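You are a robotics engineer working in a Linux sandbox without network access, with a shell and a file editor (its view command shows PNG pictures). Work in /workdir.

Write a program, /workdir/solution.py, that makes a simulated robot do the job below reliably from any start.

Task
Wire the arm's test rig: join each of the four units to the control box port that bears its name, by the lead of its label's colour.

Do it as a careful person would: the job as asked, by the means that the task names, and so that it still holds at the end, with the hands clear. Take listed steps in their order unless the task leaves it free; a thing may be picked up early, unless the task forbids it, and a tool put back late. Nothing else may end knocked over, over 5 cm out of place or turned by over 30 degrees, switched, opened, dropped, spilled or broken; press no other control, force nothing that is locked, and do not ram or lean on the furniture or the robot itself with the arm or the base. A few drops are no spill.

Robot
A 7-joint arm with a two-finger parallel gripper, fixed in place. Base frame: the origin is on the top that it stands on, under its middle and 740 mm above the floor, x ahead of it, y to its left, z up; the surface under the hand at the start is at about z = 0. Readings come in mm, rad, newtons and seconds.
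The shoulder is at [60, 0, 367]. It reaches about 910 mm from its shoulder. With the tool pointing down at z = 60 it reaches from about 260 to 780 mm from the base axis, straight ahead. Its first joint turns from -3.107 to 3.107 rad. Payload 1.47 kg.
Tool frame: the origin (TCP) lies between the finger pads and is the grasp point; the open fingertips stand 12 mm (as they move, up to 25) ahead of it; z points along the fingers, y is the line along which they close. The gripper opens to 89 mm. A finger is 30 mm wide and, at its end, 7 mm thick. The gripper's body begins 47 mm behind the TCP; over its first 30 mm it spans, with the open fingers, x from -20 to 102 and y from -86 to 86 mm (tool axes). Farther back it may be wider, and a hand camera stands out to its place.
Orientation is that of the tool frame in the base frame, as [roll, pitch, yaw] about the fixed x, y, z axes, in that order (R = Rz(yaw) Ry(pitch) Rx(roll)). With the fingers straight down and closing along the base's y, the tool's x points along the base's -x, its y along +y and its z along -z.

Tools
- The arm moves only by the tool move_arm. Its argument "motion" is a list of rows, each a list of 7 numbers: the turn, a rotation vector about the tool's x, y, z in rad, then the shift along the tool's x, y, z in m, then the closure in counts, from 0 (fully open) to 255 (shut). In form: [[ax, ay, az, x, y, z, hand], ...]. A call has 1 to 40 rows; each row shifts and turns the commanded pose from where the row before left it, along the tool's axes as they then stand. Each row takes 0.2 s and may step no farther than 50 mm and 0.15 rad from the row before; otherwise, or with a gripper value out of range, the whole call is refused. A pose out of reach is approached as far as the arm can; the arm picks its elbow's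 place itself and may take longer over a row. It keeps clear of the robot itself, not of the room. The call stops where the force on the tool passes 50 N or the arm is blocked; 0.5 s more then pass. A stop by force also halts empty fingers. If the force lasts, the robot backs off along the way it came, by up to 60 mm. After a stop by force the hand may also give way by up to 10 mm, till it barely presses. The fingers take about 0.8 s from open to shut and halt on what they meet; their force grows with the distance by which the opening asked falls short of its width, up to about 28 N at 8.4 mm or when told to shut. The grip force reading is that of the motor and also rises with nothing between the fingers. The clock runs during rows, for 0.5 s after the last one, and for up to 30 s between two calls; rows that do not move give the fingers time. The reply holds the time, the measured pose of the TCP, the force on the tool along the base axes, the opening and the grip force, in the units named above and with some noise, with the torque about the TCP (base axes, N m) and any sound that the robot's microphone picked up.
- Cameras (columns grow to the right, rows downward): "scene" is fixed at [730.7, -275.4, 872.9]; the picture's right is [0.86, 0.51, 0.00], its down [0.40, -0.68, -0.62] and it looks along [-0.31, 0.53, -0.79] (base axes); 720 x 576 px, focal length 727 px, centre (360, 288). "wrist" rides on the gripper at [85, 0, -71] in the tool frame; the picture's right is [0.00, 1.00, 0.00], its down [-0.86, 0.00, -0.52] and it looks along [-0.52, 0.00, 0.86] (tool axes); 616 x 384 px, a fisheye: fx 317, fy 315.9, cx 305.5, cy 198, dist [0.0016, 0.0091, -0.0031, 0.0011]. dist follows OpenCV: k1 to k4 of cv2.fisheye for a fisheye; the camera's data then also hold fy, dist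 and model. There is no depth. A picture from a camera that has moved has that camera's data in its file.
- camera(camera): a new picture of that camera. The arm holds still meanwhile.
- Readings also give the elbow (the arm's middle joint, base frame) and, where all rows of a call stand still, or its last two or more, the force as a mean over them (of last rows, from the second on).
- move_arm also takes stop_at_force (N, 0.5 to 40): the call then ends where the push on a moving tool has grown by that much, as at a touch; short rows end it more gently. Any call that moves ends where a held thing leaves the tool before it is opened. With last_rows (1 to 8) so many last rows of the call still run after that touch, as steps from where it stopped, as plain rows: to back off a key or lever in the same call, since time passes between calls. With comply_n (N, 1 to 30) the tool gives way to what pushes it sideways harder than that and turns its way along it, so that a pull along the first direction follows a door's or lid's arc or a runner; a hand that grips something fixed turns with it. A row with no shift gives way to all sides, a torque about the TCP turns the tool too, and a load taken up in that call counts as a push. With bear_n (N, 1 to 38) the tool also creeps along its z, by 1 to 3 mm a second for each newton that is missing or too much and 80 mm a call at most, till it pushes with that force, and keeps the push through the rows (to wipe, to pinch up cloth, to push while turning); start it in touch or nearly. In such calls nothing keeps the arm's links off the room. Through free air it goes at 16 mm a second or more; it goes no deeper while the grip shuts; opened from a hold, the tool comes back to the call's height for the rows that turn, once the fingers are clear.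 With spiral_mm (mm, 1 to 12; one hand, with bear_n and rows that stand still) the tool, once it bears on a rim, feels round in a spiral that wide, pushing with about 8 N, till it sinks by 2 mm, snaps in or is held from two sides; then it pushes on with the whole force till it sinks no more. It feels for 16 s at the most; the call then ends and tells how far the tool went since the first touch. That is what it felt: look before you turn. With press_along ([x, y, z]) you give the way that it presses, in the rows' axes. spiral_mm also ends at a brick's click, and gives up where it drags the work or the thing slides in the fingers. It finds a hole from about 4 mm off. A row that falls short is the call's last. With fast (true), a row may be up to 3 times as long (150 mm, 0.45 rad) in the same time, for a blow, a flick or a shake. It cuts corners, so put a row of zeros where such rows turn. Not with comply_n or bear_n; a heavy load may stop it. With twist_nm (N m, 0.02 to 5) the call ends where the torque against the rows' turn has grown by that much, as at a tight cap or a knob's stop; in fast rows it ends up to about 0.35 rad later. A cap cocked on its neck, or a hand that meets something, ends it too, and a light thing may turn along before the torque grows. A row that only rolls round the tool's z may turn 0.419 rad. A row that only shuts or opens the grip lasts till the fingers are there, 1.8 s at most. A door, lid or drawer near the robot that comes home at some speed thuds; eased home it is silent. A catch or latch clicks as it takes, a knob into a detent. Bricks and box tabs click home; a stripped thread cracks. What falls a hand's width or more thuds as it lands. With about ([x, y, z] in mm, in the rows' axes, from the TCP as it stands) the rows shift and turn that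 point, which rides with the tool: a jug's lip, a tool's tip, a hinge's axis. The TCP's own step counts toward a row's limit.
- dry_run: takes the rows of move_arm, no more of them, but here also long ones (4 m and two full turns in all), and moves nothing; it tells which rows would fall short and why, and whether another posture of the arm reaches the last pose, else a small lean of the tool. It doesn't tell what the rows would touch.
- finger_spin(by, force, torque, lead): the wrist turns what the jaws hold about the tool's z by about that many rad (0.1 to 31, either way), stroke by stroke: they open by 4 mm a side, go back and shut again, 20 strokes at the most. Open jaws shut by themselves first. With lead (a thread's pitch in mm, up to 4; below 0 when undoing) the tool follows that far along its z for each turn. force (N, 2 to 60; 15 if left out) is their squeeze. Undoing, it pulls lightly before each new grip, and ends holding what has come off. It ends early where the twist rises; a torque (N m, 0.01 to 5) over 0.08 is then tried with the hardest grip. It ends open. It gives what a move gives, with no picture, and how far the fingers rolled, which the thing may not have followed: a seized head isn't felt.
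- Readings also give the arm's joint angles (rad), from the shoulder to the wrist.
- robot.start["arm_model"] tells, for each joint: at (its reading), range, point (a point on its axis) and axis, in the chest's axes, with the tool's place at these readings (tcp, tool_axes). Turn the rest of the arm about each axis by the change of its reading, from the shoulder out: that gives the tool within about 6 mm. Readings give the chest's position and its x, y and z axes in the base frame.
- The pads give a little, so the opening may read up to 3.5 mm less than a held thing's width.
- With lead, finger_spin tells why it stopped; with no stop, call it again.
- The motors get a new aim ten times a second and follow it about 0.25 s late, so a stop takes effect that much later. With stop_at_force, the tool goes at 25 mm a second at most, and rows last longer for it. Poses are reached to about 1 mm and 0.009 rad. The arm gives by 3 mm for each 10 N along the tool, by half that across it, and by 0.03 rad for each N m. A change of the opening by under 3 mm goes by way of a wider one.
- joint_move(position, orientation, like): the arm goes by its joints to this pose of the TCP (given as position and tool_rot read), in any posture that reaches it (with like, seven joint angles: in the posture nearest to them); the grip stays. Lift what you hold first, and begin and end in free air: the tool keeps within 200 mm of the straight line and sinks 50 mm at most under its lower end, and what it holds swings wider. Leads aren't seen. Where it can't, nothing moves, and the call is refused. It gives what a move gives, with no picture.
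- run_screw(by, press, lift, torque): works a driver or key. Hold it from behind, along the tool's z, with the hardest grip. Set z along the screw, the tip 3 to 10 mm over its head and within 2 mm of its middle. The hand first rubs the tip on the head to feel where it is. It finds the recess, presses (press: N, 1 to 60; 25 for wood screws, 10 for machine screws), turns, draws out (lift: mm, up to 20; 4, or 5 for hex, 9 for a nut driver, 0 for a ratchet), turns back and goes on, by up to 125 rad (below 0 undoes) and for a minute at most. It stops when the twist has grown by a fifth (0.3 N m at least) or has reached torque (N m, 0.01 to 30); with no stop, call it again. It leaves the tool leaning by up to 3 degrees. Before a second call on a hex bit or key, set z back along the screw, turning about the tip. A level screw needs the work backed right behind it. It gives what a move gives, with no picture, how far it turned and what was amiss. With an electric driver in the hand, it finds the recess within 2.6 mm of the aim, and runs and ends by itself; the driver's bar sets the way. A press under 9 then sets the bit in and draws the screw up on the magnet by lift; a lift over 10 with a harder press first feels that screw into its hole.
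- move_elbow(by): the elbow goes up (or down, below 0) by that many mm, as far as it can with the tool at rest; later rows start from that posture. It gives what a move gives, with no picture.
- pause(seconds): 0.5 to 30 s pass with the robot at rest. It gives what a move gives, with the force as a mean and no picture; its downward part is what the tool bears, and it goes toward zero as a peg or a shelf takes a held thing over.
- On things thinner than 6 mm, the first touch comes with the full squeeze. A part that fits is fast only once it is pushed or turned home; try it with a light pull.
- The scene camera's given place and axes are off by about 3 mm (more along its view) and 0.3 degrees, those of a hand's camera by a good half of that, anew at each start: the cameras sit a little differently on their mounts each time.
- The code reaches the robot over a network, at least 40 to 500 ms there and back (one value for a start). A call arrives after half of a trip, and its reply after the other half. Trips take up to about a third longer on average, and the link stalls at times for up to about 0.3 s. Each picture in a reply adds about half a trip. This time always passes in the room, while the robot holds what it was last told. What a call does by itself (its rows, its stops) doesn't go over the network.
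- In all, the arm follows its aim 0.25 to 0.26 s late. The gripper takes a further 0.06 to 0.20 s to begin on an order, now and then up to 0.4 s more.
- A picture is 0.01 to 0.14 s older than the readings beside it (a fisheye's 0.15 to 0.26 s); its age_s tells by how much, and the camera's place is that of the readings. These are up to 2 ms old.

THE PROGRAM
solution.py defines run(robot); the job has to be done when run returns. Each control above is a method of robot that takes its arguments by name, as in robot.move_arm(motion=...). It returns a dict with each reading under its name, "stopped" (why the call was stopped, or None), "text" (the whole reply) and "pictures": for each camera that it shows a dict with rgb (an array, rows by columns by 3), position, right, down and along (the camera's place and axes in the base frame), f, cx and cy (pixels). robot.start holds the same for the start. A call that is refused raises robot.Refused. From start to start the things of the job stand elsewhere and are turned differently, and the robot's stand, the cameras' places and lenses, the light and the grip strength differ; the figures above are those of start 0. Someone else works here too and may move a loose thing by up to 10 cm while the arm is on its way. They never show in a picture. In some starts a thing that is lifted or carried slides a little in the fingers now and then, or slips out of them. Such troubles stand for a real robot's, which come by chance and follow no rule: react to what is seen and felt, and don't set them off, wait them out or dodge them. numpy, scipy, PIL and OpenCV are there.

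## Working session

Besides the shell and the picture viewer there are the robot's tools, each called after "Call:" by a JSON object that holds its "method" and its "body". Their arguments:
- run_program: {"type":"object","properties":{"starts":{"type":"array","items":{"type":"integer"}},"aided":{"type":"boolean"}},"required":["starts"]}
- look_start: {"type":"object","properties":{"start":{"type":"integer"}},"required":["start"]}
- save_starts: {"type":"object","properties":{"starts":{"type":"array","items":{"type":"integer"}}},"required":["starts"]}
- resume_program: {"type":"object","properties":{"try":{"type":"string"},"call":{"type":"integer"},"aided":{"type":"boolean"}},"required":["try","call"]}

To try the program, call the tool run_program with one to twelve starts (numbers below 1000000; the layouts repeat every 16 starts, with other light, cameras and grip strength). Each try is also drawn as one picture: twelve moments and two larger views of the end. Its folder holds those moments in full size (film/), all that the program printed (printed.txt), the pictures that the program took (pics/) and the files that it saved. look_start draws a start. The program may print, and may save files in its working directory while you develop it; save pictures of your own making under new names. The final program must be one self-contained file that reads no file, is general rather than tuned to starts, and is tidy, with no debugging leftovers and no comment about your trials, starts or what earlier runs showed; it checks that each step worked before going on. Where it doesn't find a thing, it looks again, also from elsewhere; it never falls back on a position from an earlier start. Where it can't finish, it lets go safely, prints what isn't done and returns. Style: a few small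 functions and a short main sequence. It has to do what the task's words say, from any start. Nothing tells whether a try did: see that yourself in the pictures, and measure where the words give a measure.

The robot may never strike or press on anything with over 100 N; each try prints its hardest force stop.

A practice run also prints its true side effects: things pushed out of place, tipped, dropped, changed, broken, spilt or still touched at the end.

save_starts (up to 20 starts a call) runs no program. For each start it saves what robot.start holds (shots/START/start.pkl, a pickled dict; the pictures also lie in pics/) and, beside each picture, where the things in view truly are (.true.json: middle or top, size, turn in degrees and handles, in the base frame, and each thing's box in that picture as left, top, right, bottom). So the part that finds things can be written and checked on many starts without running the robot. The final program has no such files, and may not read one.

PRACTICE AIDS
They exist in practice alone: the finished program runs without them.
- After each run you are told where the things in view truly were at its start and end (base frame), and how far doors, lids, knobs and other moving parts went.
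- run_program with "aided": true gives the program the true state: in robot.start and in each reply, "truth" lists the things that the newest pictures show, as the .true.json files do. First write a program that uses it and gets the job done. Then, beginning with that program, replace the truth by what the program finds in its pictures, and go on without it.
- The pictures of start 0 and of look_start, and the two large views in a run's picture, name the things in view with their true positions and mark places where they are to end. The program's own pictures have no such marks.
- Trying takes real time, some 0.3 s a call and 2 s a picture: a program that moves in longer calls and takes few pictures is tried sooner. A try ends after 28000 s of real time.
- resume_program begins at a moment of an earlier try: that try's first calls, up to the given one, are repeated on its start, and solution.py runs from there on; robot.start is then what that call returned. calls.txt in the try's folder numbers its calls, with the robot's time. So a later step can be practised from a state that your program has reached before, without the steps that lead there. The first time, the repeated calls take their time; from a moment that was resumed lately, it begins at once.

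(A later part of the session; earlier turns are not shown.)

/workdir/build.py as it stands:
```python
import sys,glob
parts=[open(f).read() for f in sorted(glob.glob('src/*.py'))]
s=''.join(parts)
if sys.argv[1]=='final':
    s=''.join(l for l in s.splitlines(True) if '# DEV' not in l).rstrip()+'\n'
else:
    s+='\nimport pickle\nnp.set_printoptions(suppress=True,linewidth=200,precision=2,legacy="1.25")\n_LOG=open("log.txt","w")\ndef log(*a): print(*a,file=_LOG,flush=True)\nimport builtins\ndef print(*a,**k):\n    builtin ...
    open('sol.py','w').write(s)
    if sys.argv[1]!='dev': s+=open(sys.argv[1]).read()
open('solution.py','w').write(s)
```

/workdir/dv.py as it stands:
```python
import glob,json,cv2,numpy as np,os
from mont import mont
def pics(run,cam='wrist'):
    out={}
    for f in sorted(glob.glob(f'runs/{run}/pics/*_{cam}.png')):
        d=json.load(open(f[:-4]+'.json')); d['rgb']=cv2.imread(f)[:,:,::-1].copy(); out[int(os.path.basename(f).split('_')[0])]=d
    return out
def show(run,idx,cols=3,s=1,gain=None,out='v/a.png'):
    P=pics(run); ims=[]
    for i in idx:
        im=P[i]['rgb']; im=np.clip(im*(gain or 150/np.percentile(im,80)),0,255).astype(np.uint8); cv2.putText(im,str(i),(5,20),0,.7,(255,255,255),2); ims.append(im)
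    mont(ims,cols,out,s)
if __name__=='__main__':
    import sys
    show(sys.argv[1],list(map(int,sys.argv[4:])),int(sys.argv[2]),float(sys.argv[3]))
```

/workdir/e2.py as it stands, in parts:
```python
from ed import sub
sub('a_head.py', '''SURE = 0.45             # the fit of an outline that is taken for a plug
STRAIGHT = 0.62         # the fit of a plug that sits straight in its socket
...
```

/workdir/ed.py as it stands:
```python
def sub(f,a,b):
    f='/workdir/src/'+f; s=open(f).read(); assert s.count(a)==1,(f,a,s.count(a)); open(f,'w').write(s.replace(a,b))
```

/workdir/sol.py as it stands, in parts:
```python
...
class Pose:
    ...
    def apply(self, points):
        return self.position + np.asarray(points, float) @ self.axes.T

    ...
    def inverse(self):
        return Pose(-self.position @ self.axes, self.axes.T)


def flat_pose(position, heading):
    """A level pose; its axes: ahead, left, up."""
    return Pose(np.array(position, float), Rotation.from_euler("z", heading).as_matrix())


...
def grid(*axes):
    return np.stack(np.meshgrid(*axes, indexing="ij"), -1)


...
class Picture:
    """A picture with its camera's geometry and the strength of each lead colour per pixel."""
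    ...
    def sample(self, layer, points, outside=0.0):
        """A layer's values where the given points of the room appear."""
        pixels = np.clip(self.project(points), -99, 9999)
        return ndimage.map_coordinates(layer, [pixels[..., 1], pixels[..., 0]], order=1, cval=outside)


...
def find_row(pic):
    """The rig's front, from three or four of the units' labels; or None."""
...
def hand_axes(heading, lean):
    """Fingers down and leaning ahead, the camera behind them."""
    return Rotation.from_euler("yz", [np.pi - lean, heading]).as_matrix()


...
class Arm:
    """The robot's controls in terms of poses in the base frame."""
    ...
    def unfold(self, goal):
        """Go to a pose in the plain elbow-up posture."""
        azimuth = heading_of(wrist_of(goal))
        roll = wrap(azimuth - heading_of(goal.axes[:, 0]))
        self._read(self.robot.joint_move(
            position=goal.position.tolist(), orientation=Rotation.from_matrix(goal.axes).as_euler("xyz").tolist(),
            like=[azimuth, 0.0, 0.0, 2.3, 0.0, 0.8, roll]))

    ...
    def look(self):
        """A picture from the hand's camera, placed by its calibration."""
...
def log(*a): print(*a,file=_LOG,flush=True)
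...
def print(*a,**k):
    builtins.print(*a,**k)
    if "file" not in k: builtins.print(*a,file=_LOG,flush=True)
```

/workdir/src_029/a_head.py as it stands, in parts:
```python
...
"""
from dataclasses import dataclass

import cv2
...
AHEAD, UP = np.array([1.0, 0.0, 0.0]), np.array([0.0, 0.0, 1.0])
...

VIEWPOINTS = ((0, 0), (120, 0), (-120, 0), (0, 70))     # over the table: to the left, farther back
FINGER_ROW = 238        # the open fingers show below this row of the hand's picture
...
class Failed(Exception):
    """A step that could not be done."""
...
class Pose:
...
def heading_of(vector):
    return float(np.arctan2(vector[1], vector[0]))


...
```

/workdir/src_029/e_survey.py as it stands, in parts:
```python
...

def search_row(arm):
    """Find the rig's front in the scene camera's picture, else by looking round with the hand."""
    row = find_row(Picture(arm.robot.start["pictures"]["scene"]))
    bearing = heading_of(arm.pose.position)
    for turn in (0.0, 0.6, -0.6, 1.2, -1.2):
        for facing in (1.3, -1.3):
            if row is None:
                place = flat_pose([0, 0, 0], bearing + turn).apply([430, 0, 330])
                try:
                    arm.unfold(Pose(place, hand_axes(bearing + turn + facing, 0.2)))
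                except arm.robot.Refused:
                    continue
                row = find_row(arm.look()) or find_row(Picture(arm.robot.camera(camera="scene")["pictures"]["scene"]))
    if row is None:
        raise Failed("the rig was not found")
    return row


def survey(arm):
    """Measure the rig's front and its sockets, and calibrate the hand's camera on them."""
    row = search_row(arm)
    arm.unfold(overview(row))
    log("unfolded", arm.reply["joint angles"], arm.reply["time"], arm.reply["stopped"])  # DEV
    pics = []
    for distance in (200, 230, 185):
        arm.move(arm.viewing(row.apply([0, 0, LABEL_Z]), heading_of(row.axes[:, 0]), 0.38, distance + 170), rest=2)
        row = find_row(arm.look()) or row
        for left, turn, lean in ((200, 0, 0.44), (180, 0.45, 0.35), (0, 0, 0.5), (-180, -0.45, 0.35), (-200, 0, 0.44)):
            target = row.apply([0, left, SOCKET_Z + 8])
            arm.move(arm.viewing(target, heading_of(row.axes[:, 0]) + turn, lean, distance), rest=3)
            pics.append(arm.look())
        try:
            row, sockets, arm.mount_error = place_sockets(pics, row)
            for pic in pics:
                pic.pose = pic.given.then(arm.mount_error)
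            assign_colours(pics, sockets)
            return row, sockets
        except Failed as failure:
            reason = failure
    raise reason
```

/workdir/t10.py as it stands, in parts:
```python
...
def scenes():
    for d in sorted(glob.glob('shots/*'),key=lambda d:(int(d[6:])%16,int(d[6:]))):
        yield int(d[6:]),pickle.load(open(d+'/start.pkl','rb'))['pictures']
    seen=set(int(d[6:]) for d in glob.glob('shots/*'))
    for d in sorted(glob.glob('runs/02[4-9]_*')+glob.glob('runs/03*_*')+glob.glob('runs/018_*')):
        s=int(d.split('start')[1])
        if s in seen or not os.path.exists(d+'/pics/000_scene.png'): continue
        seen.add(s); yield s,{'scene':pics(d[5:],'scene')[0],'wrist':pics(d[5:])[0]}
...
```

```bash
cd /workdir && cat > t11.py <<'E'
from t10 import *
def leads_middle(pic):
    points = grid(np.arange(-900, 900, 3), np.arange(-900, 900, 3), [3]).reshape(-1, 3)
    leads = [points[pic.sample(layer, points) > 0.5] for layer in pic.colour.values()]
    middles = [np.median(lead, axis=0) for lead in leads if len(lead) > 50]
    return np.median(middles, axis=0) if middles else None,[len(l) for l in leads],middles
ROW={9:((335.5,-451),0),6:((235.5,-451),0),11:((451,235.5),90),14:((553.7,-11.1),45)}
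out=[]
for s,P in sorted(scenes(),key=lambda x:(x[0]%16,x[0])):
    p,h=ROW.get(s%16,((451,335),90)); row=flat_pose([*p,0],np.radians(h))
    m,n,ms=leads_middle(Picture(P['scene']))
    l=row.inverse().apply(m)[:2]; out.append(l)
    st=row.inverse().apply(P['wrist']['position'])
    if abs(l[0]+200)>70 or abs(l[1])>90 or min(n)<80 or max(n)>600 or s in(3010,112009): print(s%16,s,l.round(),n,np.round(row.inverse().apply(ms)[:,:2]).tolist(),round(np.linalg.norm(m)),st.round())
print(np.min(out,0),np.max(out,0))
E
python3 t11.py
```

```text
0 700032 [-130.   30.] [300, 257, 352, 255] [[-80.0, 106.0], [-173.0, 112.0], [-143.0, -200.0], [-116.0, -47.0]] 469 [-475.   93.  398.]
1 1 [-114.  -15.] [418, 371, 419, 415] [[-107.0, 98.0], [-212.0, 187.0], [-122.0, -203.0], [-104.0, -128.0]] 515 [-476.   94.  430.]
1 17 [-112.  -24.] [307, 271, 335, 285] [[-107.0, 58.0], [-212.0, 187.0], [-116.0, -200.0], [-104.0, -107.0]] 525 [-290.   74.  446.]
1 1633 [-76.  -4.] [569, 434, 803, 539] [[-77.0, 118.0], [-191.0, 208.0], [-71.0, -182.0], [-74.0, -125.0]] 523 [-220.  135.  447.]
1 3009 [-107.  -33.] [317, 302, 374, 310] [[-101.0, 58.0], [-206.0, 181.0], [-113.0, -203.0], [-98.0, -124.0]] 535 [-442.   85.  376.]
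1 8209 [-108.  -16.] [288, 248, 404, 267] [[-107.0, 96.0], [-215.0, 178.0], [-110.0, -196.0], [-101.0, -128.0]] 519 [-70. 244. 360.]
1 700033 [-107.  -42.] [268, 250, 399, 250] [[-104.0, 42.0], [-209.0, 181.0], [-110.0, -200.0], [-98.0, -125.0]] 543 [-422.   80.  406.]
2 2 [-104.  -38.] [231, 196, 377, 196] [[-80.0, 55.0], [-131.0, 244.0], [-101.0, -245.0], [-107.0, -131.0]] 541 [-200.  169.  364.]
2 18 [-124.  -54.] [286, 258, 328, 267] [[-101.0, 28.0], [-158.0, 223.0], [-122.0, -278.0], [-125.0, -137.0]] 548 [-343.  136.  427.]
2 34 [-102.  -40.] [554, 620, 691, 556] [[-92.0, 66.0], [-143.0, 282.0], [-71.0, -209.0], [-113.0, -146.0]] 543 [-110.   52.  346.]
2 1650 [-106.  -47.] [230, 153, 342, 162] [[-86.0, 43.0], [-131.0, 229.0], [-104.0, -232.0], [-107.0, -137.0]] 548 [-122.  126.  433.]
2 3010 [-116.  -52.] [224, 193, 294, 193] [[-92.0, 31.0], [-137.0, 283.0], [-116.0, -275.0], [-116.0, -134.0]] 548 [-384.   77.  392.]
2 12322 [-98. -47.] [425, 497, 642, 454] [[-86.0, 58.0], [-137.0, 259.0], [-77.0, -221.0], [-110.0, -152.0]] 552 [-24. 261. 386.]
2 700034 [-122.  -58.] [310, 293, 388, 302] [[-104.0, 26.0], [-161.0, 223.0], [-119.0, -275.0], [-125.0, -143.0]] 552 [-78. 284. 372.]
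3 3 [-98.  -5.] [453, 352, 561, 408] [[-98.0, 103.0], [-68.0, 211.0], [-137.0, -185.0], [-98.0, -113.0]] 514 [-85.  85. 401.]
3 19 [-96.  -6.] [514, 414, 687, 496] [[-95.0, 100.0], [-67.0, 220.0], [-134.0, -182.0], [-98.0, -113.0]] 516 [-462.   90.  449.]
3 1667 [-98.  -0.] [569, 449, 750, 573] [[-98.0, 106.0], [-68.0, 205.0], [-137.0, -176.0], [-98.0, -107.0]] 510 [-496.   27.  353.]
3 3011 [-96.  -8.] [354, 261, 458, 322] [[-95.0, 97.0], [-71.0, 193.0], [-137.0, -191.0], [-98.0, -113.0]] 517 [-235.  127.  443.]
3 20483 [-107.  -12.] [320, 274, 389, 267] [[-104.0, 88.0], [-82.0, 151.0], [-155.0, -209.0], [-110.0, -113.0]] 517 [-224.  160.  437.]
3 700035 [-100.   -5.] [533, 426, 709, 511] [[-98.0, 103.0], [-74.0, 200.0], [-134.0, -182.0], [-101.0, -113.0]] 513 [-283.  148.  433.]
4 4 [-101.   62.] [541, 476, 522, 573] [[-131.0, 112.0], [-128.0, 214.0], [-62.0, -239.0], [-74.0, 13.0]] 454 [-326.   31.  405.]
4 20 [-100.   64.] [316, 277, 394, 296] [[-128.0, 96.0], [-125.0, 202.0], [-65.0, -245.0], [-74.0, 32.0]] 453 [-198.   94.  402.]
4 52 [-109.   48.] [342, 323, 423, 349] [[-137.0, 98.0], [-137.0, 190.0], [-65.0, -251.0], [-80.0, -2.0]] 462 [ 18. 366. 436.]
4 3012 [-110.   63.] [303, 238, 308, 250] [[-143.0, 88.0], [-137.0, 202.0], [-80.0, -251.0], [-83.0, 38.0]] 448 [-30.  99. 359.]
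4 31012 [-101.   52.] [366, 346, 460, 393] [[-131.0, 97.0], [-128.0, 208.0], [-62.0, -242.0], [-74.0, 7.0]] 463 [-414.   81.  374.]
4 700020 [-101.   56.] [374, 321, 508, 352] [[-128.0, 115.0], [-128.0, 187.0], [-53.0, -251.0], [-74.0, -2.0]] 459 [-115.   51.  362.]
4 700036 [-97.  30.] [276, 215, 370, 228] [[-131.0, 60.0], [-122.0, 199.0], [-68.0, -248.0], [-71.0, 1.0]] 484 [  2. 277. 369.]
5 5 [-127.   36.] [423, 436, 588, 423] [[-56.0, 160.0], [-140.0, 235.0], [-128.0, -158.0], [-125.0, -89.0]] 465 [-480.   96.  406.]
5 21 [-125.   26.] [564, 434, 750, 523] [[-53.0, 148.0], [-128.0, 226.0], [-128.0, -161.0], [-122.0, -95.0]] 474 [ -8. 237. 435.]
5 1685 [-108.   31.] [500, 488, 733, 486] [[-41.0, 160.0], [-127.0, 235.0], [-104.0, -161.0], [-112.0, -98.0]] 478 [ 42. 265. 350.]
5 3013 [-121.   37.] [469, 347, 649, 460] [[-53.0, 160.0], [-128.0, 232.0], [-122.0, -158.0], [-119.0, -86.0]] 466 [-192.  190.  422.]
5 45061 [-119.   30.] [707, 601, 763, 577] [[-50.0, 157.0], [-131.0, 259.0], [-122.0, -158.0], [-116.0, -98.0]] 474 [-22. 307. 376.]
6 6 [-70. -21.] [204, 149, 310, 160] [[-88.0, 54.0], [-40.0, 259.0], [-159.0, -206.0], [-51.0, -95.0]] 500 [  1. 230. 417.]
6 22 [-72. -18.] [269, 200, 413, 207] [[-92.0, 58.0], [-46.0, 246.0], [-164.0, -215.0], [-52.0, -95.0]] 497 [-296.   33.  447.]
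6 38 [-80. -10.] [526, 449, 735, 498] [[-92.0, 82.0], [-44.0, 253.0], [-152.0, -182.0], [-68.0, -101.0]] 486 [-140.  -43.  381.]
6 54 [-66. -17.] [350, 272, 406, 309] [[-88.0, 61.0], [-40.0, 190.0], [-154.0, -190.0], [-44.0, -95.0]] 498 [-163.   97.  368.]
6 3014 [-63.  -2.] [171, 160, 295, 153] [[-76.0, 85.0], [-42.0, 265.0], [-154.0, -179.0], [-50.0, -89.0]] 485 [-199.   35.  401.]
6 60006 [-90. -23.] [261, 184, 349, 189] [[-104.0, 46.0], [-51.0, 206.0], [-172.0, -212.0], [-76.0, -92.0]] 496 [-22.  28. 346.]
6 700022 [-96.  -1.] [277, 218, 300, 204] [[-110.0, 64.0], [-58.0, 198.0], [-180.0, -182.0], [-82.0, -66.0]] 473 [-85.  -6. 347.]
6 700038 [-62.   9.] [183, 162, 337, 176] [[-74.0, 112.0], [-42.0, 187.0], [-154.0, -185.0], [-50.0, -94.0]] 475 [-275.  -32.  389.]
7 7 [-122.  -11.] [491, 400, 657, 457] [[-113.0, 115.0], [-131.0, 217.0], [-167.0, -143.0], [-50.0, -137.0]] 509 [-191.  207.  428.]
7 23 [-95. -10.] [301, 196, 342, 179] [[-98.0, 118.0], [-92.0, 205.0], [-131.0, -173.0], [-35.0, -137.0]] 519 [-128.   43.  350.]
7 39 [-116.  -11.] [461, 309, 605, 374] [[-107.0, 118.0], [-125.0, 214.0], [-155.0, -152.0], [-44.0, -140.0]] 511 [-108.   54.  346.]
7 1607 [-119.  -16.] [514, 382, 658, 447] [[-116.0, 112.0], [-122.0, 235.0], [-156.0, -146.0], [-50.0, -143.0]] 514 [-275.  107.  395.]
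7 3015 [-96.  -4.] [628, 448, 593, 498] [[-89.0, 130.0], [-104.0, 226.0], [-158.0, -152.0], [-26.0, -137.0]] 513 [-478.  140.  422.]
7 80007 [-126.  -12.] [363, 332, 413, 362] [[-119.0, 118.0], [-134.0, 190.0], [-185.0, -185.0], [-52.0, -143.0]] 508 [-229.  149.  446.]
7 700023 [-126.  -13.] [287, 243, 337, 236] [[-116.0, 109.0], [-137.0, 190.0], [-179.0, -176.0], [-54.0, -135.0]] 509 [-127.   50.  399.]
7 700039 [-108.  -12.] [555, 419, 673, 477] [[-104.0, 118.0], [-113.0, 223.0], [-152.0, -149.0], [-38.0, -143.0]] 516 [-188.  132.  406.]
8 8 [-83.  36.] [657, 598, 613, 506] [[-92.0, 163.0], [-146.0, 286.0], [-74.0, -179.0], [-71.0, -92.0]] 486 [-108.   56.  344.]
8 24 [-97.  20.] [684, 682, 624, 492] [[-104.0, 151.0], [-155.0, 271.0], [-89.0, -197.0], [-83.0, -110.0]] 492 [-203.   92.  397.]
8 40 [-76.  29.] [572, 559, 665, 459] [[-89.0, 158.0], [-140.0, 277.0], [-59.0, -182.0], [-62.0, -101.0]] 496 [-308.   96.  384.]
8 3000 [-82.  25.] [582, 533, 644, 469] [[-89.0, 154.0], [-143.0, 271.0], [-74.0, -191.0], [-65.0, -104.0]] 496 [-179.  116.  405.]
8 3016 [-101.   22.] [335, 283, 396, 291] [[-95.0, 145.0], [-152.0, 199.0], [-107.0, -263.0], [-74.0, -101.0]] 489 [-233.   84.  361.]
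8 96008 [-116.   22.] [285, 265, 333, 242] [[-110.0, 136.0], [-158.0, 238.0], [-122.0, -254.0], [-101.0, -92.0]] 482 [-88.  62. 375.]
8 700024 [-103.   21.] [334, 317, 429, 313] [[-98.0, 144.0], [-155.0, 211.0], [-107.0, -248.0], [-86.0, -101.0]] 489 [-199.  163.  452.]
9 9 [-80. -10.] [525, 424, 722, 491] [[-60.0, 94.0], [-80.0, 220.0], [-134.0, -113.0], [-80.0, -119.0]] 526 [-389.   24.  378.]
9 25 [-96. -10.] [343, 339, 362, 308] [[-68.0, 91.0], [-96.0, 229.0], [-158.0, -138.0], [-96.0, -110.0]] 519 [-102.   50.  359.]
9 41 [-85. -24.] [265, 219, 351, 235] [[-62.0, 61.0], [-80.0, 223.0], [-152.0, -137.0], [-90.0, -110.0]] 537 [-526.   21.  363.]
9 777 [-84.  -5.] [559, 565, 555, 484] [[-56.0, 100.0], [-86.0, 244.0], [-144.0, -113.0], [-80.0, -110.0]] 521 [-486.   98.  367.]
9 3001 [-72. -12.] [304, 300, 427, 278] [[-54.0, 94.0], [-72.0, 212.0], [-134.0, -173.0], [-72.0, -119.0]] 533 [-187.   27.  400.]
9 3017 [-80.   4.] [606, 611, 733, 558] [[-56.0, 103.0], [-84.0, 238.0], [-138.0, -95.0], [-78.0, -113.0]] 515 [-363.   52.  368.]
9 112009 [-102.   -3.] [192, 232, 254, 206] [[-68.0, 88.0], [-98.0, 226.0], [-168.0, -124.0], [-104.0, -94.0]] 511 [-120.  227.  380.]
9 700025 [-94. -10.] [352, 342, 425, 345] [[-68.0, 90.0], [-92.0, 232.0], [-158.0, -131.0], [-96.0, -110.0]] 521 [-118.   88.  441.]
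10 10 [-108.  -61.] [318, 302, 436, 285] [[-154.0, 2.0], [-80.0, 218.0], [-135.0, -175.0], [-71.0, -125.0]] 560 [-71.  71. 388.]
10 26 [-104.  -64.] [345, 354, 461, 322] [[-152.0, -2.0], [-80.0, 234.0], [-128.0, -173.0], [-68.0, -126.0]] 565 [-361.  109.  452.]
10 58 [-98. -56.] [519, 523, 716, 482] [[-146.0, 13.0], [-77.0, 241.0], [-119.0, -164.0], [-59.0, -125.0]] 560 [ 51. 312. 419.]
10 3002 [-96. -53.] [424, 439, 537, 405] [[-139.0, 19.0], [-68.0, 235.0], [-125.0, -170.0], [-56.0, -125.0]] 558 [-132.   69.  359.]
10 3018 [-82. -62.] [615, 571, 651, 649] [[-128.0, 13.0], [-56.0, 184.0], [-107.0, -215.0], [-44.0, -137.0]] 572 [-168.  111.  448.]
10 160010 [-108.  -67.] [283, 240, 375, 248] [[-155.0, -11.0], [-74.0, 184.0], [-140.0, -176.0], [-76.0, -122.0]] 565 [-404.   80.  350.]
10 700026 [-113.  -62.] [323, 311, 382, 290] [[-158.0, -5.0], [-83.0, 238.0], [-143.0, -176.0], [-71.0, -119.0]] 559 [-104.   56.  357.]
11 11 [-110.  -29.] [447, 479, 660, 427] [[-134.0, 70.0], [-170.0, 253.0], [-87.0, -170.0], [-67.0, -128.0]] 496 [-312.   79.  450.]
11 1003 [-111.  -17.] [471, 466, 657, 417] [[-137.0, 82.0], [-173.0, 233.0], [-85.0, -158.0], [-64.0, -116.0]] 484 [-463.   52.  365.]
11 3003 [-123.  -37.] [353, 340, 427, 311] [[-146.0, 49.0], [-182.0, 202.0], [-100.0, -176.0], [-82.0, -122.0]] 500 [  1. 138. 418.]
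11 3019 [-114.  -28.] [282, 149, 305, 182] [[-140.0, 56.0], [-167.0, 193.0], [-88.0, -194.0], [-62.0, -113.0]] 494 [-184.   75.  365.]
11 240011 [-110.  -19.] [189, 156, 298, 164] [[-131.0, 79.0], [-170.0, 193.0], [-88.0, -197.0], [-64.0, -116.0]] 486 [-174.   77.  349.]
12 12 [-119.   36.] [228, 248, 383, 252] [[-65.0, 144.0], [-191.0, 140.0], [-119.0, -179.0], [-119.0, -68.0]] 468 [  7. 237. 384.]
12 28 [-118.   34.] [368, 379, 528, 357] [[-77.0, 145.0], [-197.0, 184.0], [-110.0, -173.0], [-125.0, -77.0]] 470 [-431.   84.  374.]
12 3004 [-118.    6.] [380, 384, 564, 423] [[-73.0, 85.0], [-194.0, 134.0], [-113.0, -176.0], [-122.0, -74.0]] 496 [-65.  75. 348.]
12 320012 [-122.   26.] [295, 266, 392, 275] [[-80.0, 127.0], [-200.0, 158.0], [-119.0, -206.0], [-125.0, -74.0]] 475 [ 34. 318. 431.]
12 700028 [-112.   37.] [632, 549, 578, 564] [[-71.0, 148.0], [-200.0, 184.0], [-104.0, -170.0], [-119.0, -74.0]] 470 [-68. 126. 344.]
13 13 [-86.  37.] [557, 483, 516, 513] [[-128.0, 124.0], [-98.0, 244.0], [-74.0, -242.0], [-53.0, -50.0]] 483 [ 37. 387. 350.]
13 29 [-103.   37.] [415, 335, 434, 391] [[-137.0, 121.0], [-113.0, 205.0], [-92.0, -251.0], [-68.0, -47.0]] 475 [-69. 158. 448.]
13 3005 [-91.  43.] [327, 281, 405, 290] [[-128.0, 130.0], [-104.0, 208.0], [-77.0, -239.0], [-56.0, -44.0]] 476 [-63. 141. 436.]
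13 480013 [-86.  40.] [511, 404, 528, 475] [[-128.0, 127.0], [-98.0, 241.0], [-74.0, -239.0], [-56.0, -47.0]] 481 [-429.   84.  448.]
13 700029 [-77.  33.] [334, 262, 304, 289] [[-119.0, 122.0], [-86.0, 196.0], [-68.0, -267.0], [-44.0, -56.0]] 491 [-308.   84.  448.]
14 14 [-95.   9.] [590, 560, 667, 681] [[-78.0, 136.0], [-174.0, 160.0], [-152.0, -201.0], [-76.0, -82.0]] 485 [-498.  -44.  371.]
14 30 [-90.  16.] [549, 551, 770, 634] [[-72.0, 147.0], [-161.0, 164.0], [-134.0, -196.0], [-72.0, -78.0]] 483 [-359.    5.  434.]
14 46 [-105.   -9.] [328, 304, 453, 301] [[-82.0, 111.0], [-167.0, 149.0], [-208.0, -209.0], [-99.0, -110.0]] 495 [-42. 177. 380.]
14 2014 [-81.  21.] [532, 621, 785, 655] [[-61.0, 153.0], [-155.0, 170.0], [-133.0, -195.0], [-63.0, -74.0]] 485 [-90. 293. 446.]
14 3006 [-119.   -8.] [296, 286, 401, 297] [[-96.0, 114.0], [-180.0, 149.0], [-222.0, -212.0], [-112.0, -110.0]] 486 [-59. 351. 379.]
14 700030 [-82. -14.] [228, 175, 384, 160] [[-55.0, 109.0], [-152.0, 143.0], [-157.0, -214.0], [-78.0, -106.0]] 512 [-203.  174.  452.]
15 15 [-92. -24.] [416, 433, 630, 524] [[-110.0, 73.0], [-122.0, 247.0], [-74.0, -192.0], [-58.0, -122.0]] 534 [  4. 255. 363.]
15 31 [-89. -32.] [409, 422, 527, 520] [[-104.0, 61.0], [-128.0, 205.0], [-74.0, -200.0], [-53.0, -125.0]] 542 [-320.  146.  430.]
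15 3007 [-92. -22.] [611, 604, 817, 706] [[-107.0, 79.0], [-128.0, 226.0], [-77.0, -194.0], [-65.0, -122.0]] 531 [-327.  137.  407.]
15 700031 [-83. -50.] [242, 153, 352, 202] [[-101.0, 43.0], [-104.0, 190.0], [-65.0, -209.0], [-41.0, -143.0]] 561 [-381.  129.  416.]
[-144.5  -66.5] [-61.5  64. ]
```

```bash
cd /workdir && python3 - <<'E'
from ed import sub
s=open('src/e_survey.py').read()
a=s.index('def search_row'); b=s.index('def survey')
new='''def leads_middle(pic):
    """The middle of the leads that a picture shows on the table."""
    points = grid(np.arange(-900, 900, 3), np.arange(-900, 900, 3), [3]).reshape(-1, 3)
    leads = [points[pic.sample(layer, points) > 0.5] for layer in pic.colour.values()]
    middles = [np.median(lead, axis=0) for lead in leads if len(lead) > 50]
    return np.median(middles, axis=0) if len(middles) > 2 else None


def search_row(arm):
    """Find the rig's front in the scene camera's picture, else by turning the hand round over the leads."""
    scene = Picture(arm.robot.start["pictures"]["scene"])
    row, middle = find_row(scene), leads_middle(scene)
    if FORCE_SEARCH: row = None  # DEV
    for turn in np.arange(1.3, 7, 1.05):
        if row is None and middle is None:
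            scene = Picture(arm.robot.camera(camera="scene")["pictures"]["scene"])
            row, middle = find_row(scene), leads_middle(scene)
        elif row is None:
            with suppress(arm.robot.Refused):
                arm.unfold(Pose(middle + 250 * UP, hand_axes(heading_of(middle) + turn, 0.2)))
            row = find_row(arm.look())
            log("search", turn, arm.pose.position, middle, row and (row.position, np.degrees(heading_of(row.axes[:, 0]))))  # DEV
    if row is None:
        raise Failed("the rig was not found")
    return row


'''
open('src/e_survey.py','w').write(s[:a]+new+s[b:])
sub('a_head.py','from dataclasses import dataclass\n','from contextlib import suppress\nfrom dataclasses import dataclass\n')
sub('a_head.py','VIEWPOINTS = ((0, 0), (120, 0), (-120, 0), (0, 70))','FORCE_SEARCH = False  # DEV\nVIEWPOINTS = ((0, 0), (0, 70), (120, 0), (-120, 0))')
E
cat > x7.py <<'E'

FORCE_SEARCH = True
def run(robot):
    arm = Arm(robot)
    scene = Picture(robot.start["pictures"]["scene"])
    middle = leads_middle(scene)
    out = []
    for turn in np.arange(1.3, 7, 1.05):
        try:
            arm.unfold(Pose(middle + 250 * UP, hand_axes(heading_of(middle) + turn, 0.2)))
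        except robot.Refused as e:
            out.append("refused")
        stopped = arm.reply["stopped"]
        row = find_row(arm.look())
        out.append((stopped, row and (*np.round(row.position[:2]).tolist(), round(np.degrees(heading_of(row.axes[:, 0]))))))
    print(out)
    row, sockets = survey(arm)
    print(row.position.round(), [s.colour[0] for s in sockets])
E
python3 build.py x7.py
```

```text
(no output)
```

Call:
{"method": "run_program", "body": {"starts": [112009,3010,700038,2014,700029]}}

```text
start 112009: the program ran to its end; ended at 57 s after 40 calls; force stops 0; side effects: none; picture: runs/030_start112009/film.png
truly, at the start (base frame, mm): red lead middle [168.0, -388.0, 3.0]; red plug middle [282.0, -348.0, 8.0], turned -93.0 degrees; red plug middle [278.0, -438.0, 8.0], turned -93.0 degrees; blue lead middle [170.0, -194.0, 3.0]; blue plug middle [287.0, -219.0, 8.0], turned -124.0 degrees; blue plug middle [236.0, -293.0, 8.0], turned -124.0 degrees; yellow lead middle [78.0, -576.0, 3.0]; yellow plug middle [192.0, -619.0, 8.0], turned -89.0 degrees; yellow plug middle [190.0, -529.0, 8.0], turned -89.0 degrees; green lead middle [143.0, -541.0, 4.0]; green plug middle [260.0, -569.0, 8.0], turned -82.0 degrees; green plug middle [247.0, -480.0, 8.0], turned -82.0 degrees
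truly, at the end (base frame, mm): red lead middle [168.0, -388.0, 3.0]; red plug middle [282.0, -348.0, 8.0], turned -93.0 degrees; red plug middle [278.0, -438.0, 8.0], turned -93.0 degrees; blue lead middle [170.0, -194.0, 3.0]; blue plug middle [287.0, -219.0, 8.0], turned -124.0 degrees; yellow lead middle [78.0, -576.0, 3.0]; yellow plug middle [192.0, -619.0, 8.0], turned -89.0 degrees; yellow plug middle [190.0, -529.0, 8.0], turned -89.0 degrees; green lead middle [143.0, -541.0, 4.0]; green plug middle [260.0, -569.0, 8.0], turned -82.0 degrees; green plug middle [247.0, -480.0, 8.0], turned -82.0 degrees
[(None, (335.0, -455.0, 0)), (None, None), (None, None), (None, None), (None, None), (None, (333.0, -499.0, 0))]
[ 335. -450.    0.] ['g', 'y', 'y', 'g', 'r', 'b', 'b', 'r']

start 3010: the program ran to its end; ended at 61 s after 40 calls; force stops 0; side effects: none; picture: runs/030_start3010/film.png
truly, at the start (base frame, mm): red lead middle [437.0, 153.0, 3.0]; red plug middle [354.0, 242.0, 8.0], turned 21.0 degrees; red plug middle [438.0, 274.0, 8.0], turned 21.0 degrees; blue lead middle [228.0, 94.0, 3.0]; blue plug middle [153.0, 187.0, 8.0], turned 17.0 degrees; blue plug middle [239.0, 213.0, 8.0], turned 17.0 degrees; yellow lead middle [758.0, 150.0, 3.0]; yellow plug middle [735.0, 269.0, 8.0], turned 33.0 degrees; yellow plug middle [659.0, 221.0, 8.0], turned 33.0 degrees; green lead middle [574.0, 116.0, 3.0]; green plug middle [601.0, 234.0, 8.0], turned 9.0 degrees; green plug middle [512.0, 220.0, 8.0], turned 9.0 degrees
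truly, at the end (base frame, mm): red lead middle [437.0, 153.0, 3.0]; red plug middle [354.0, 242.0, 8.0], turned 21.0 degrees; red plug middle [438.0, 274.0, 8.0], turned 21.0 degrees; blue lead middle [228.0, 94.0, 3.0]; blue plug middle [153.0, 187.0, 8.0], turned 17.0 degrees; blue plug middle [239.0, 213.0, 8.0], turned 17.0 degrees; yellow lead middle [758.0, 150.0, 3.0]; yellow plug middle [735.0, 269.0, 8.0], turned 33.0 degrees; yellow plug middle [659.0, 221.0, 8.0], turned 33.0 degrees; green lead middle [574.0, 116.0, 3.0]; green plug middle [601.0, 234.0, 8.0], turned 9.0 degrees; green plug middle [512.0, 220.0, 8.0], turned 9.0 degrees
[(None, (452.0, 335.0, 90)), (None, None), (None, None), (None, None), (None, None), (None, None)]
[449. 334.   0.] ['g', 'y', 'y', 'g', 'r', 'b', 'b', 'r']

start 700038: the program ran to its end; ended at 55 s after 40 calls; force stops 0; side effects: none; picture: runs/030_start700038/film.png
truly, at the start (base frame, mm): red lead middle [54.0, -422.0, 4.0]; red plug middle [127.0, -325.0, 8.0], turned -59.0 degrees; red plug middle [173.0, -403.0, 8.0], turned -59.0 degrees; blue lead middle [75.0, -221.0, 3.0]; blue plug middle [189.0, -185.0, 8.0], turned -95.0 degrees; blue plug middle [182.0, -275.0, 8.0], turned -95.0 degrees; yellow lead middle [-40.0, -688.0, 3.0]; yellow plug middle [76.0, -722.0, 8.0], turned -84.0 degrees; yellow plug middle [68.0, -632.0, 8.0], turned -84.0 degrees; green lead middle [73.0, -534.0, 5.0]; green plug middle [197.0, -553.0, 8.0], turned -56.0 degrees; green plug middle [147.0, -479.0, 8.0], turned -56.0 degrees
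truly, at the end (base frame, mm): red lead middle [54.0, -422.0, 4.0]; red plug middle [127.0, -325.0, 8.0], turned -59.0 degrees; red plug middle [173.0, -403.0, 8.0], turned -59.0 degrees; blue lead middle [75.0, -221.0, 3.0]; blue plug middle [189.0, -185.0, 8.0], turned -95.0 degrees; blue plug middle [182.0, -275.0, 8.0], turned -95.0 degrees; yellow lead middle [-40.0, -688.0, 3.0]; yellow plug middle [76.0, -722.0, 8.0], turned -84.0 degrees; yellow plug middle [68.0, -632.0, 8.0], turned -84.0 degrees; green lead middle [73.0, -534.0, 5.0]; green plug middle [197.0, -553.0, 8.0], turned -56.0 degrees; green plug middle [147.0, -479.0, 8.0], turned -56.0 degrees
[(None, (233.0, -496.0, 0)), (None, None), (None, None), (None, None), (None, None), (None, None)]
[ 236. -449.    0.] ['g', 'y', 'y', 'g', 'r', 'b', 'b', 'r']

start 2014: the program ran to its end; ended at 72 s after 40 calls; force stops 0; side effects: none; picture: runs/030_start2014/film.png
truly, at the start (base frame, mm): red lead middle [382.0, -70.0, 3.0]; red plug middle [404.0, 49.0, 8.0], turned -32.0 degrees; red plug middle [480.0, 1.0, 8.0], turned -32.0 degrees; blue lead middle [255.0, -68.0, 4.0]; blue plug middle [323.0, 31.0, 8.0], turned -56.0 degrees; blue plug middle [372.0, -44.0, 8.0], turned -57.0 degrees; yellow lead middle [486.0, -373.0, 3.0]; yellow plug middle [597.0, -324.0, 8.0], turned -44.0 degrees; yellow plug middle [533.0, -261.0, 8.0], turned -44.0 degrees; green lead middle [455.0, -184.0, 3.0]; green plug middle [575.0, -199.0, 8.0], turned -75.0 degrees; green plug middle [552.0, -112.0, 8.0], turned -75.0 degrees
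truly, at the end (base frame, mm): red lead middle [382.0, -70.0, 3.0]; red plug middle [404.0, 49.0, 8.0], turned -32.0 degrees; red plug middle [480.0, 1.0, 8.0], turned -32.0 degrees; blue lead middle [255.0, -68.0, 4.0]; blue plug middle [323.0, 31.0, 8.0], turned -56.0 degrees; blue plug middle [372.0, -44.0, 8.0], turned -57.0 degrees; yellow lead middle [486.0, -373.0, 3.0]; yellow plug middle [597.0, -324.0, 8.0], turned -44.0 degrees; yellow plug middle [533.0, -261.0, 8.0], turned -44.0 degrees; green lead middle [455.0, -184.0, 3.0]; green plug middle [575.0, -199.0, 8.0], turned -75.0 degrees; green plug middle [552.0, -112.0, 8.0], turned -75.0 degrees
[(None, (586.0, -46.0, 45)), (None, None), (None, None), (None, None), (None, None), (None, None)]
[554. -11.   0.] ['g', 'y', 'y', 'g', 'r', 'b', 'b', 'r']

start 700029: the program ran to its end; ended at 85 s after 58 calls; force stops 0; side effects: none; picture: runs/030_start700029/film.png
truly, at the start (base frame, mm): red lead middle [343.0, 103.0, 3.0]; red plug middle [323.0, 223.0, 8.0], turned -13.0 degrees; red plug middle [411.0, 203.0, 8.0], turned -13.0 degrees; blue lead middle [251.0, 146.0, 3.0]; blue plug middle [191.0, 223.0, 8.0], turned 35.0 degrees; blue plug middle [265.0, 274.0, 8.0], turned 35.0 degrees; yellow lead middle [737.0, 150.0, 3.0]; yellow plug middle [784.0, 262.0, 8.0], turned -1.0 degrees; yellow plug middle [694.0, 264.0, 8.0], turned -1.0 degrees; green lead middle [482.0, 171.0, 3.0]; green plug middle [509.0, 289.0, 8.0], turned 9.0 degrees; green plug middle [420.0, 275.0, 8.0], turned 9.0 degrees
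truly, at the end (base frame, mm): red lead middle [343.0, 103.0, 3.0]; red plug middle [323.0, 223.0, 8.0], turned -13.0 degrees; red plug middle [411.0, 203.0, 8.0], turned -13.0 degrees; blue lead middle [251.0, 146.0, 3.0]; blue plug middle [191.0, 223.0, 8.0], turned 35.0 degrees; blue plug middle [265.0, 274.0, 8.0], turned 35.0 degrees; yellow lead middle [737.0, 150.0, 3.0]; yellow plug middle [784.0, 262.0, 8.0], turned -1.0 degrees; yellow plug middle [694.0, 264.0, 8.0], turned -1.0 degrees; green lead middle [482.0, 171.0, 3.0]; green plug middle [509.0, 289.0, 8.0], turned 9.0 degrees; green plug middle [420.0, 275.0, 8.0], turned 9.0 degrees
[(None, (495.0, 336.0, 90)), (None, None), (None, None), (None, None), (None, None), (None, (497.0, 336.0, 90))]
[450. 335.   0.] ['g', 'y', 'y', 'g', 'r', 'b', 'b', 'r']
```

```bash
cd /workdir && for s in 700029 3010 700038; do echo == $s; grep -v "look" runs/030_start$s/log.txt | cut -c1-260; done; grep -h "^fit" runs/023_start3010/*.txt | cut -c1-120; for d in runs/029*; do echo -n "${d:14} "; grep -h "^fit" $d/log.txt | cut -c1-90; done
```

```text
== 700029
[(None, (495.0, 336.0, 90)), (None, None), (None, None), (None, None), (None, None), (None, (497.0, 336.0, 90))]
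search 1.3 [416.79 258.62 251.93] [417.75 258.     3.  ] (array([495.29, 336.36,   0.  ]), 90.0755113080684)
unfolded [0.293, -0.007, -0.271, 2.285, 0.34, 0.887, 1.372] 38.0 None
holes [[-209.3, -209.0, -208.5], [-118.6, -118.6, -118.3], [-19.3, -19.3, -19.0], [24.8, 24.8, 24.8, 25.0], [68.8, 68.8, 68.9], [112.7, 112.8, 112.8], [211.3, 211.4, 211.6]] 23
holes [[-209.2, -209.0, -208.8, -208.5, -208.4, -208.2], [-118.7, -118.7, -118.5, -118.5, -118.3, -118.3], [-19.6, -19.4, -19.3, -19.3, -19.2, -19.2, -19.1, -18.7], [24.5, 24.6, 24.7, 24.8, 24.8, 24.9, 25.0, 25.1, 25.1], [68.5, 68.8, 68.9, 68.9, 69.1, 69.1], [
fit [ 0.2  -0.35 -0.41 -0.51  0.23  0.28] rms 0.15 [449.5 335.1   0. ] 90.01 [[0.0, -255.1], [0.0, -165.1], [-0.0, -65.9], [0.0, -21.8], [-0.0, 22.2], [-0.0, 66.0], [-0.1, 165.0], [0.1, 255.1]] [122, 16, 16, 123, 122, 34, 31, 119]
tints [0.71 0.88 0.07 0.07 0.06 0.08 0.63 0.7 ] [0 1 6 7] [3 2 1 0] likeness [[0.0, 0.97, 0.07, 0.0], [0.95, 0.0, 0.0, 0.36], [0.43, 0.0, 0.0, 0.98], [0.0, 0.13, 0.96, 0.0]]
[450. 335.   0.] ['g', 'y', 'y', 'g', 'r', 'b', 'b', 'r']
== 3010
[(None, (452.0, 335.0, 90)), (None, None), (None, None), (None, None), (None, None), (None, None)]
search 1.3 [501.55 218.99 251.7 ] [502.5 219.    3. ] (array([451.06, 335.21,   0.  ]), 89.7578633750749)
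unfolded [0.202, -0.155, -0.178, 2.443, 0.305, 0.871, 1.4] 36.7 None
holes [[-254.0, -253.9], [-165.0, -164.4, -163.9], [-67.0, -65.8, -65.4], [-23.4, -21.9, -21.5], [21.8, 22.2, 22.4, 23.5], [66.1, 66.3, 67.2], [164.8, 165.3, 165.5], [255.1, 255.5]] 23
fit [ 1.69  0.03 -1.   -0.99  1.24 -1.93] rms 0.07 [448.6 334.4   0. ] 89.99 [[0.0, -255.0], [-0.0, -165.1], [-0.0, -66.1], [0.0, -22.1], [0.1, 22.0], [-0.0, 66.0], [-0.1, 164.9], [0.0, 255.0]] [124, 18, 18, 127, 126, 36, 35, 125]
tints [0.74 0.93 0.09 0.07 0.07 0.08 0.59 0.78] [0 1 6 7] [3 2 1 0] likeness [[0.0, 0.97, 0.06, 0.0], [0.94, 0.0, 0.0, 0.36], [0.35, 0.0, 0.0, 0.97], [0.0, 0.12, 0.99, 0.0]]
[449. 334.   0.] ['g', 'y', 'y', 'g', 'r', 'b', 'b', 'r']
== 700038
[(None, (233.0, -496.0, 0)), (None, None), (None, None), (None, None), (None, None), (None, None)]
search 1.3 [ 175.07 -441.13  251.97] [ 174.   -441.75    3.  ] (array([ 233.33, -495.56,    0.  ]), -0.1448397363628767)
unfolded [-1.854, 0.253, -0.033, 1.934, 0.297, 1.056, 1.098] 33.9 None
holes [[-254.3, -251.2], [-166.4, -163.7, -161.7], [-69.2, -67.1, -65.3], [-25.8, -24.0, -22.2], [19.1, 20.9, 23.3, 25.0], [64.1, 66.1, 67.9], [161.8, 162.6, 164.9], [250.8, 253.5]] 23
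fit [ 1.59  1.56 -0.34 -1.79 -1.33 -1.17] rms 0.1 [ 235.6 -449.3    0. ] -0.06 [[0.0, -254.9], [-0.1, -164.9], [-0.0, -66.0], [-0.0, -21.9], [0.1, 22.0], [0.0, 66.0], [0.0, 165.0], [-0.1, 254.9]] [119, 17, 17, 124, 121, 35, 35, 123]
tints [0.72 0.85 0.1  0.05 0.07 0.09 0.64 0.76] [0 1 6 7] [3 2 1 0] likeness [[0.0, 0.96, 0.1, 0.0], [0.98, 0.0, 0.0, 0.34], [0.36, 0.0, 0.0, 0.98], [0.0, 0.07, 0.98, 0.0]]
[ 236. -449.    0.] ['g', 'y', 'y', 'g', 'r', 'b', 'b', 'r']
fit [ 2.   -0.34 -1.08 -1.89  1.29 -1.99] rms 0.1 [448.2 334.5   0. ] 90.02 [[0.1, -255.1], [-0.0, -165.1], [-0.1, -66.0
112009 fit [ 1.46  0.53  1.93 -1.19  1.23  2.16] rms 0.14 [ 335.3 -450.5    0. ] -0.1 [[0.1, -255
160010 fit [-0.5   1.89 -0.21 -2.3   0.79 -0.82] rms 0.11 [449.3 335.3   0. ] 90.0 [[0.1, -255.1]
1607 fit [ 1.02  1.45 -0.55 -1.98 -0.49 -1.44] rms 0.08 [448.9 335.7   0. ] 90.05 [[0.1, -255.1
1616 fit [-1.51  1.05  1.98 -0.8   0.18  0.79] rms 0.12 [451.5 334.6   0. ] 89.94 [[0.0, -254.9
1633 fit [ 0.03  1.23 -1.54 -0.62 -1.05  0.48] rms 0.08 [452.2 333.9   0. ] 89.94 [[-0.1, -255.
1650 fit [-1.58  1.24 -2.32 -0.65  0.21 -1.66] rms 0.12 [448.9 334.2   0. ] 90.02 [[-0.0, -255.
1667 fit [ 1.1   1.2  -1.84 -1.6  -1.12 -0.96] rms 0.1 [450.6 335.1   0. ] 89.98 [[0.1, -255.0]
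1685 fit [ 1.69  1.64 -0.29 -1.36 -0.27 -2.35] rms 0.09 [451.2 334.9   0. ] 89.99 [[0.1, -255.0
240011 fit [-0.23  2.25 -2.41 -1.35 -0.64  0.54] rms 0.11 [449.7 235.4   0. ] 89.97 [[0.1, -255.0
320012 fit [ 0.45  0.32 -2.01 -0.38  0.5  -0.72] rms 0.16 [448.7 334.3   0. ] 90.02 [[0.0, -255.0
480013 fit [ 0.33 -0.16 -0.11 -2.73 -1.77 -0.29] rms 0.14 [448.9 333.4   0. ] 89.99 [[0.1, -254.8
96008 fit [-0.5   0.83 -1.78 -0.66  1.63  0.24] rms 0.1 [451.6 333.5   0. ] 90.01 [[-0.1, -254.9
```

```bash
cd /workdir && python3 build.py dev && cp -r src src_031 && python3 -c "
for b,l in zip((5000,6000,7000,8000,9000,10000,11000,12000,13000,14000,15000,16000),(4,6,14,15,11,7,10,3,2,6,11,14)): print(b*16//16*16+l,end=', ')"
```

```text
80004, 96006, 112014, 128015, 144011, 160007, 176010, 192003, 208002, 224006, 240011, 256014, 
```

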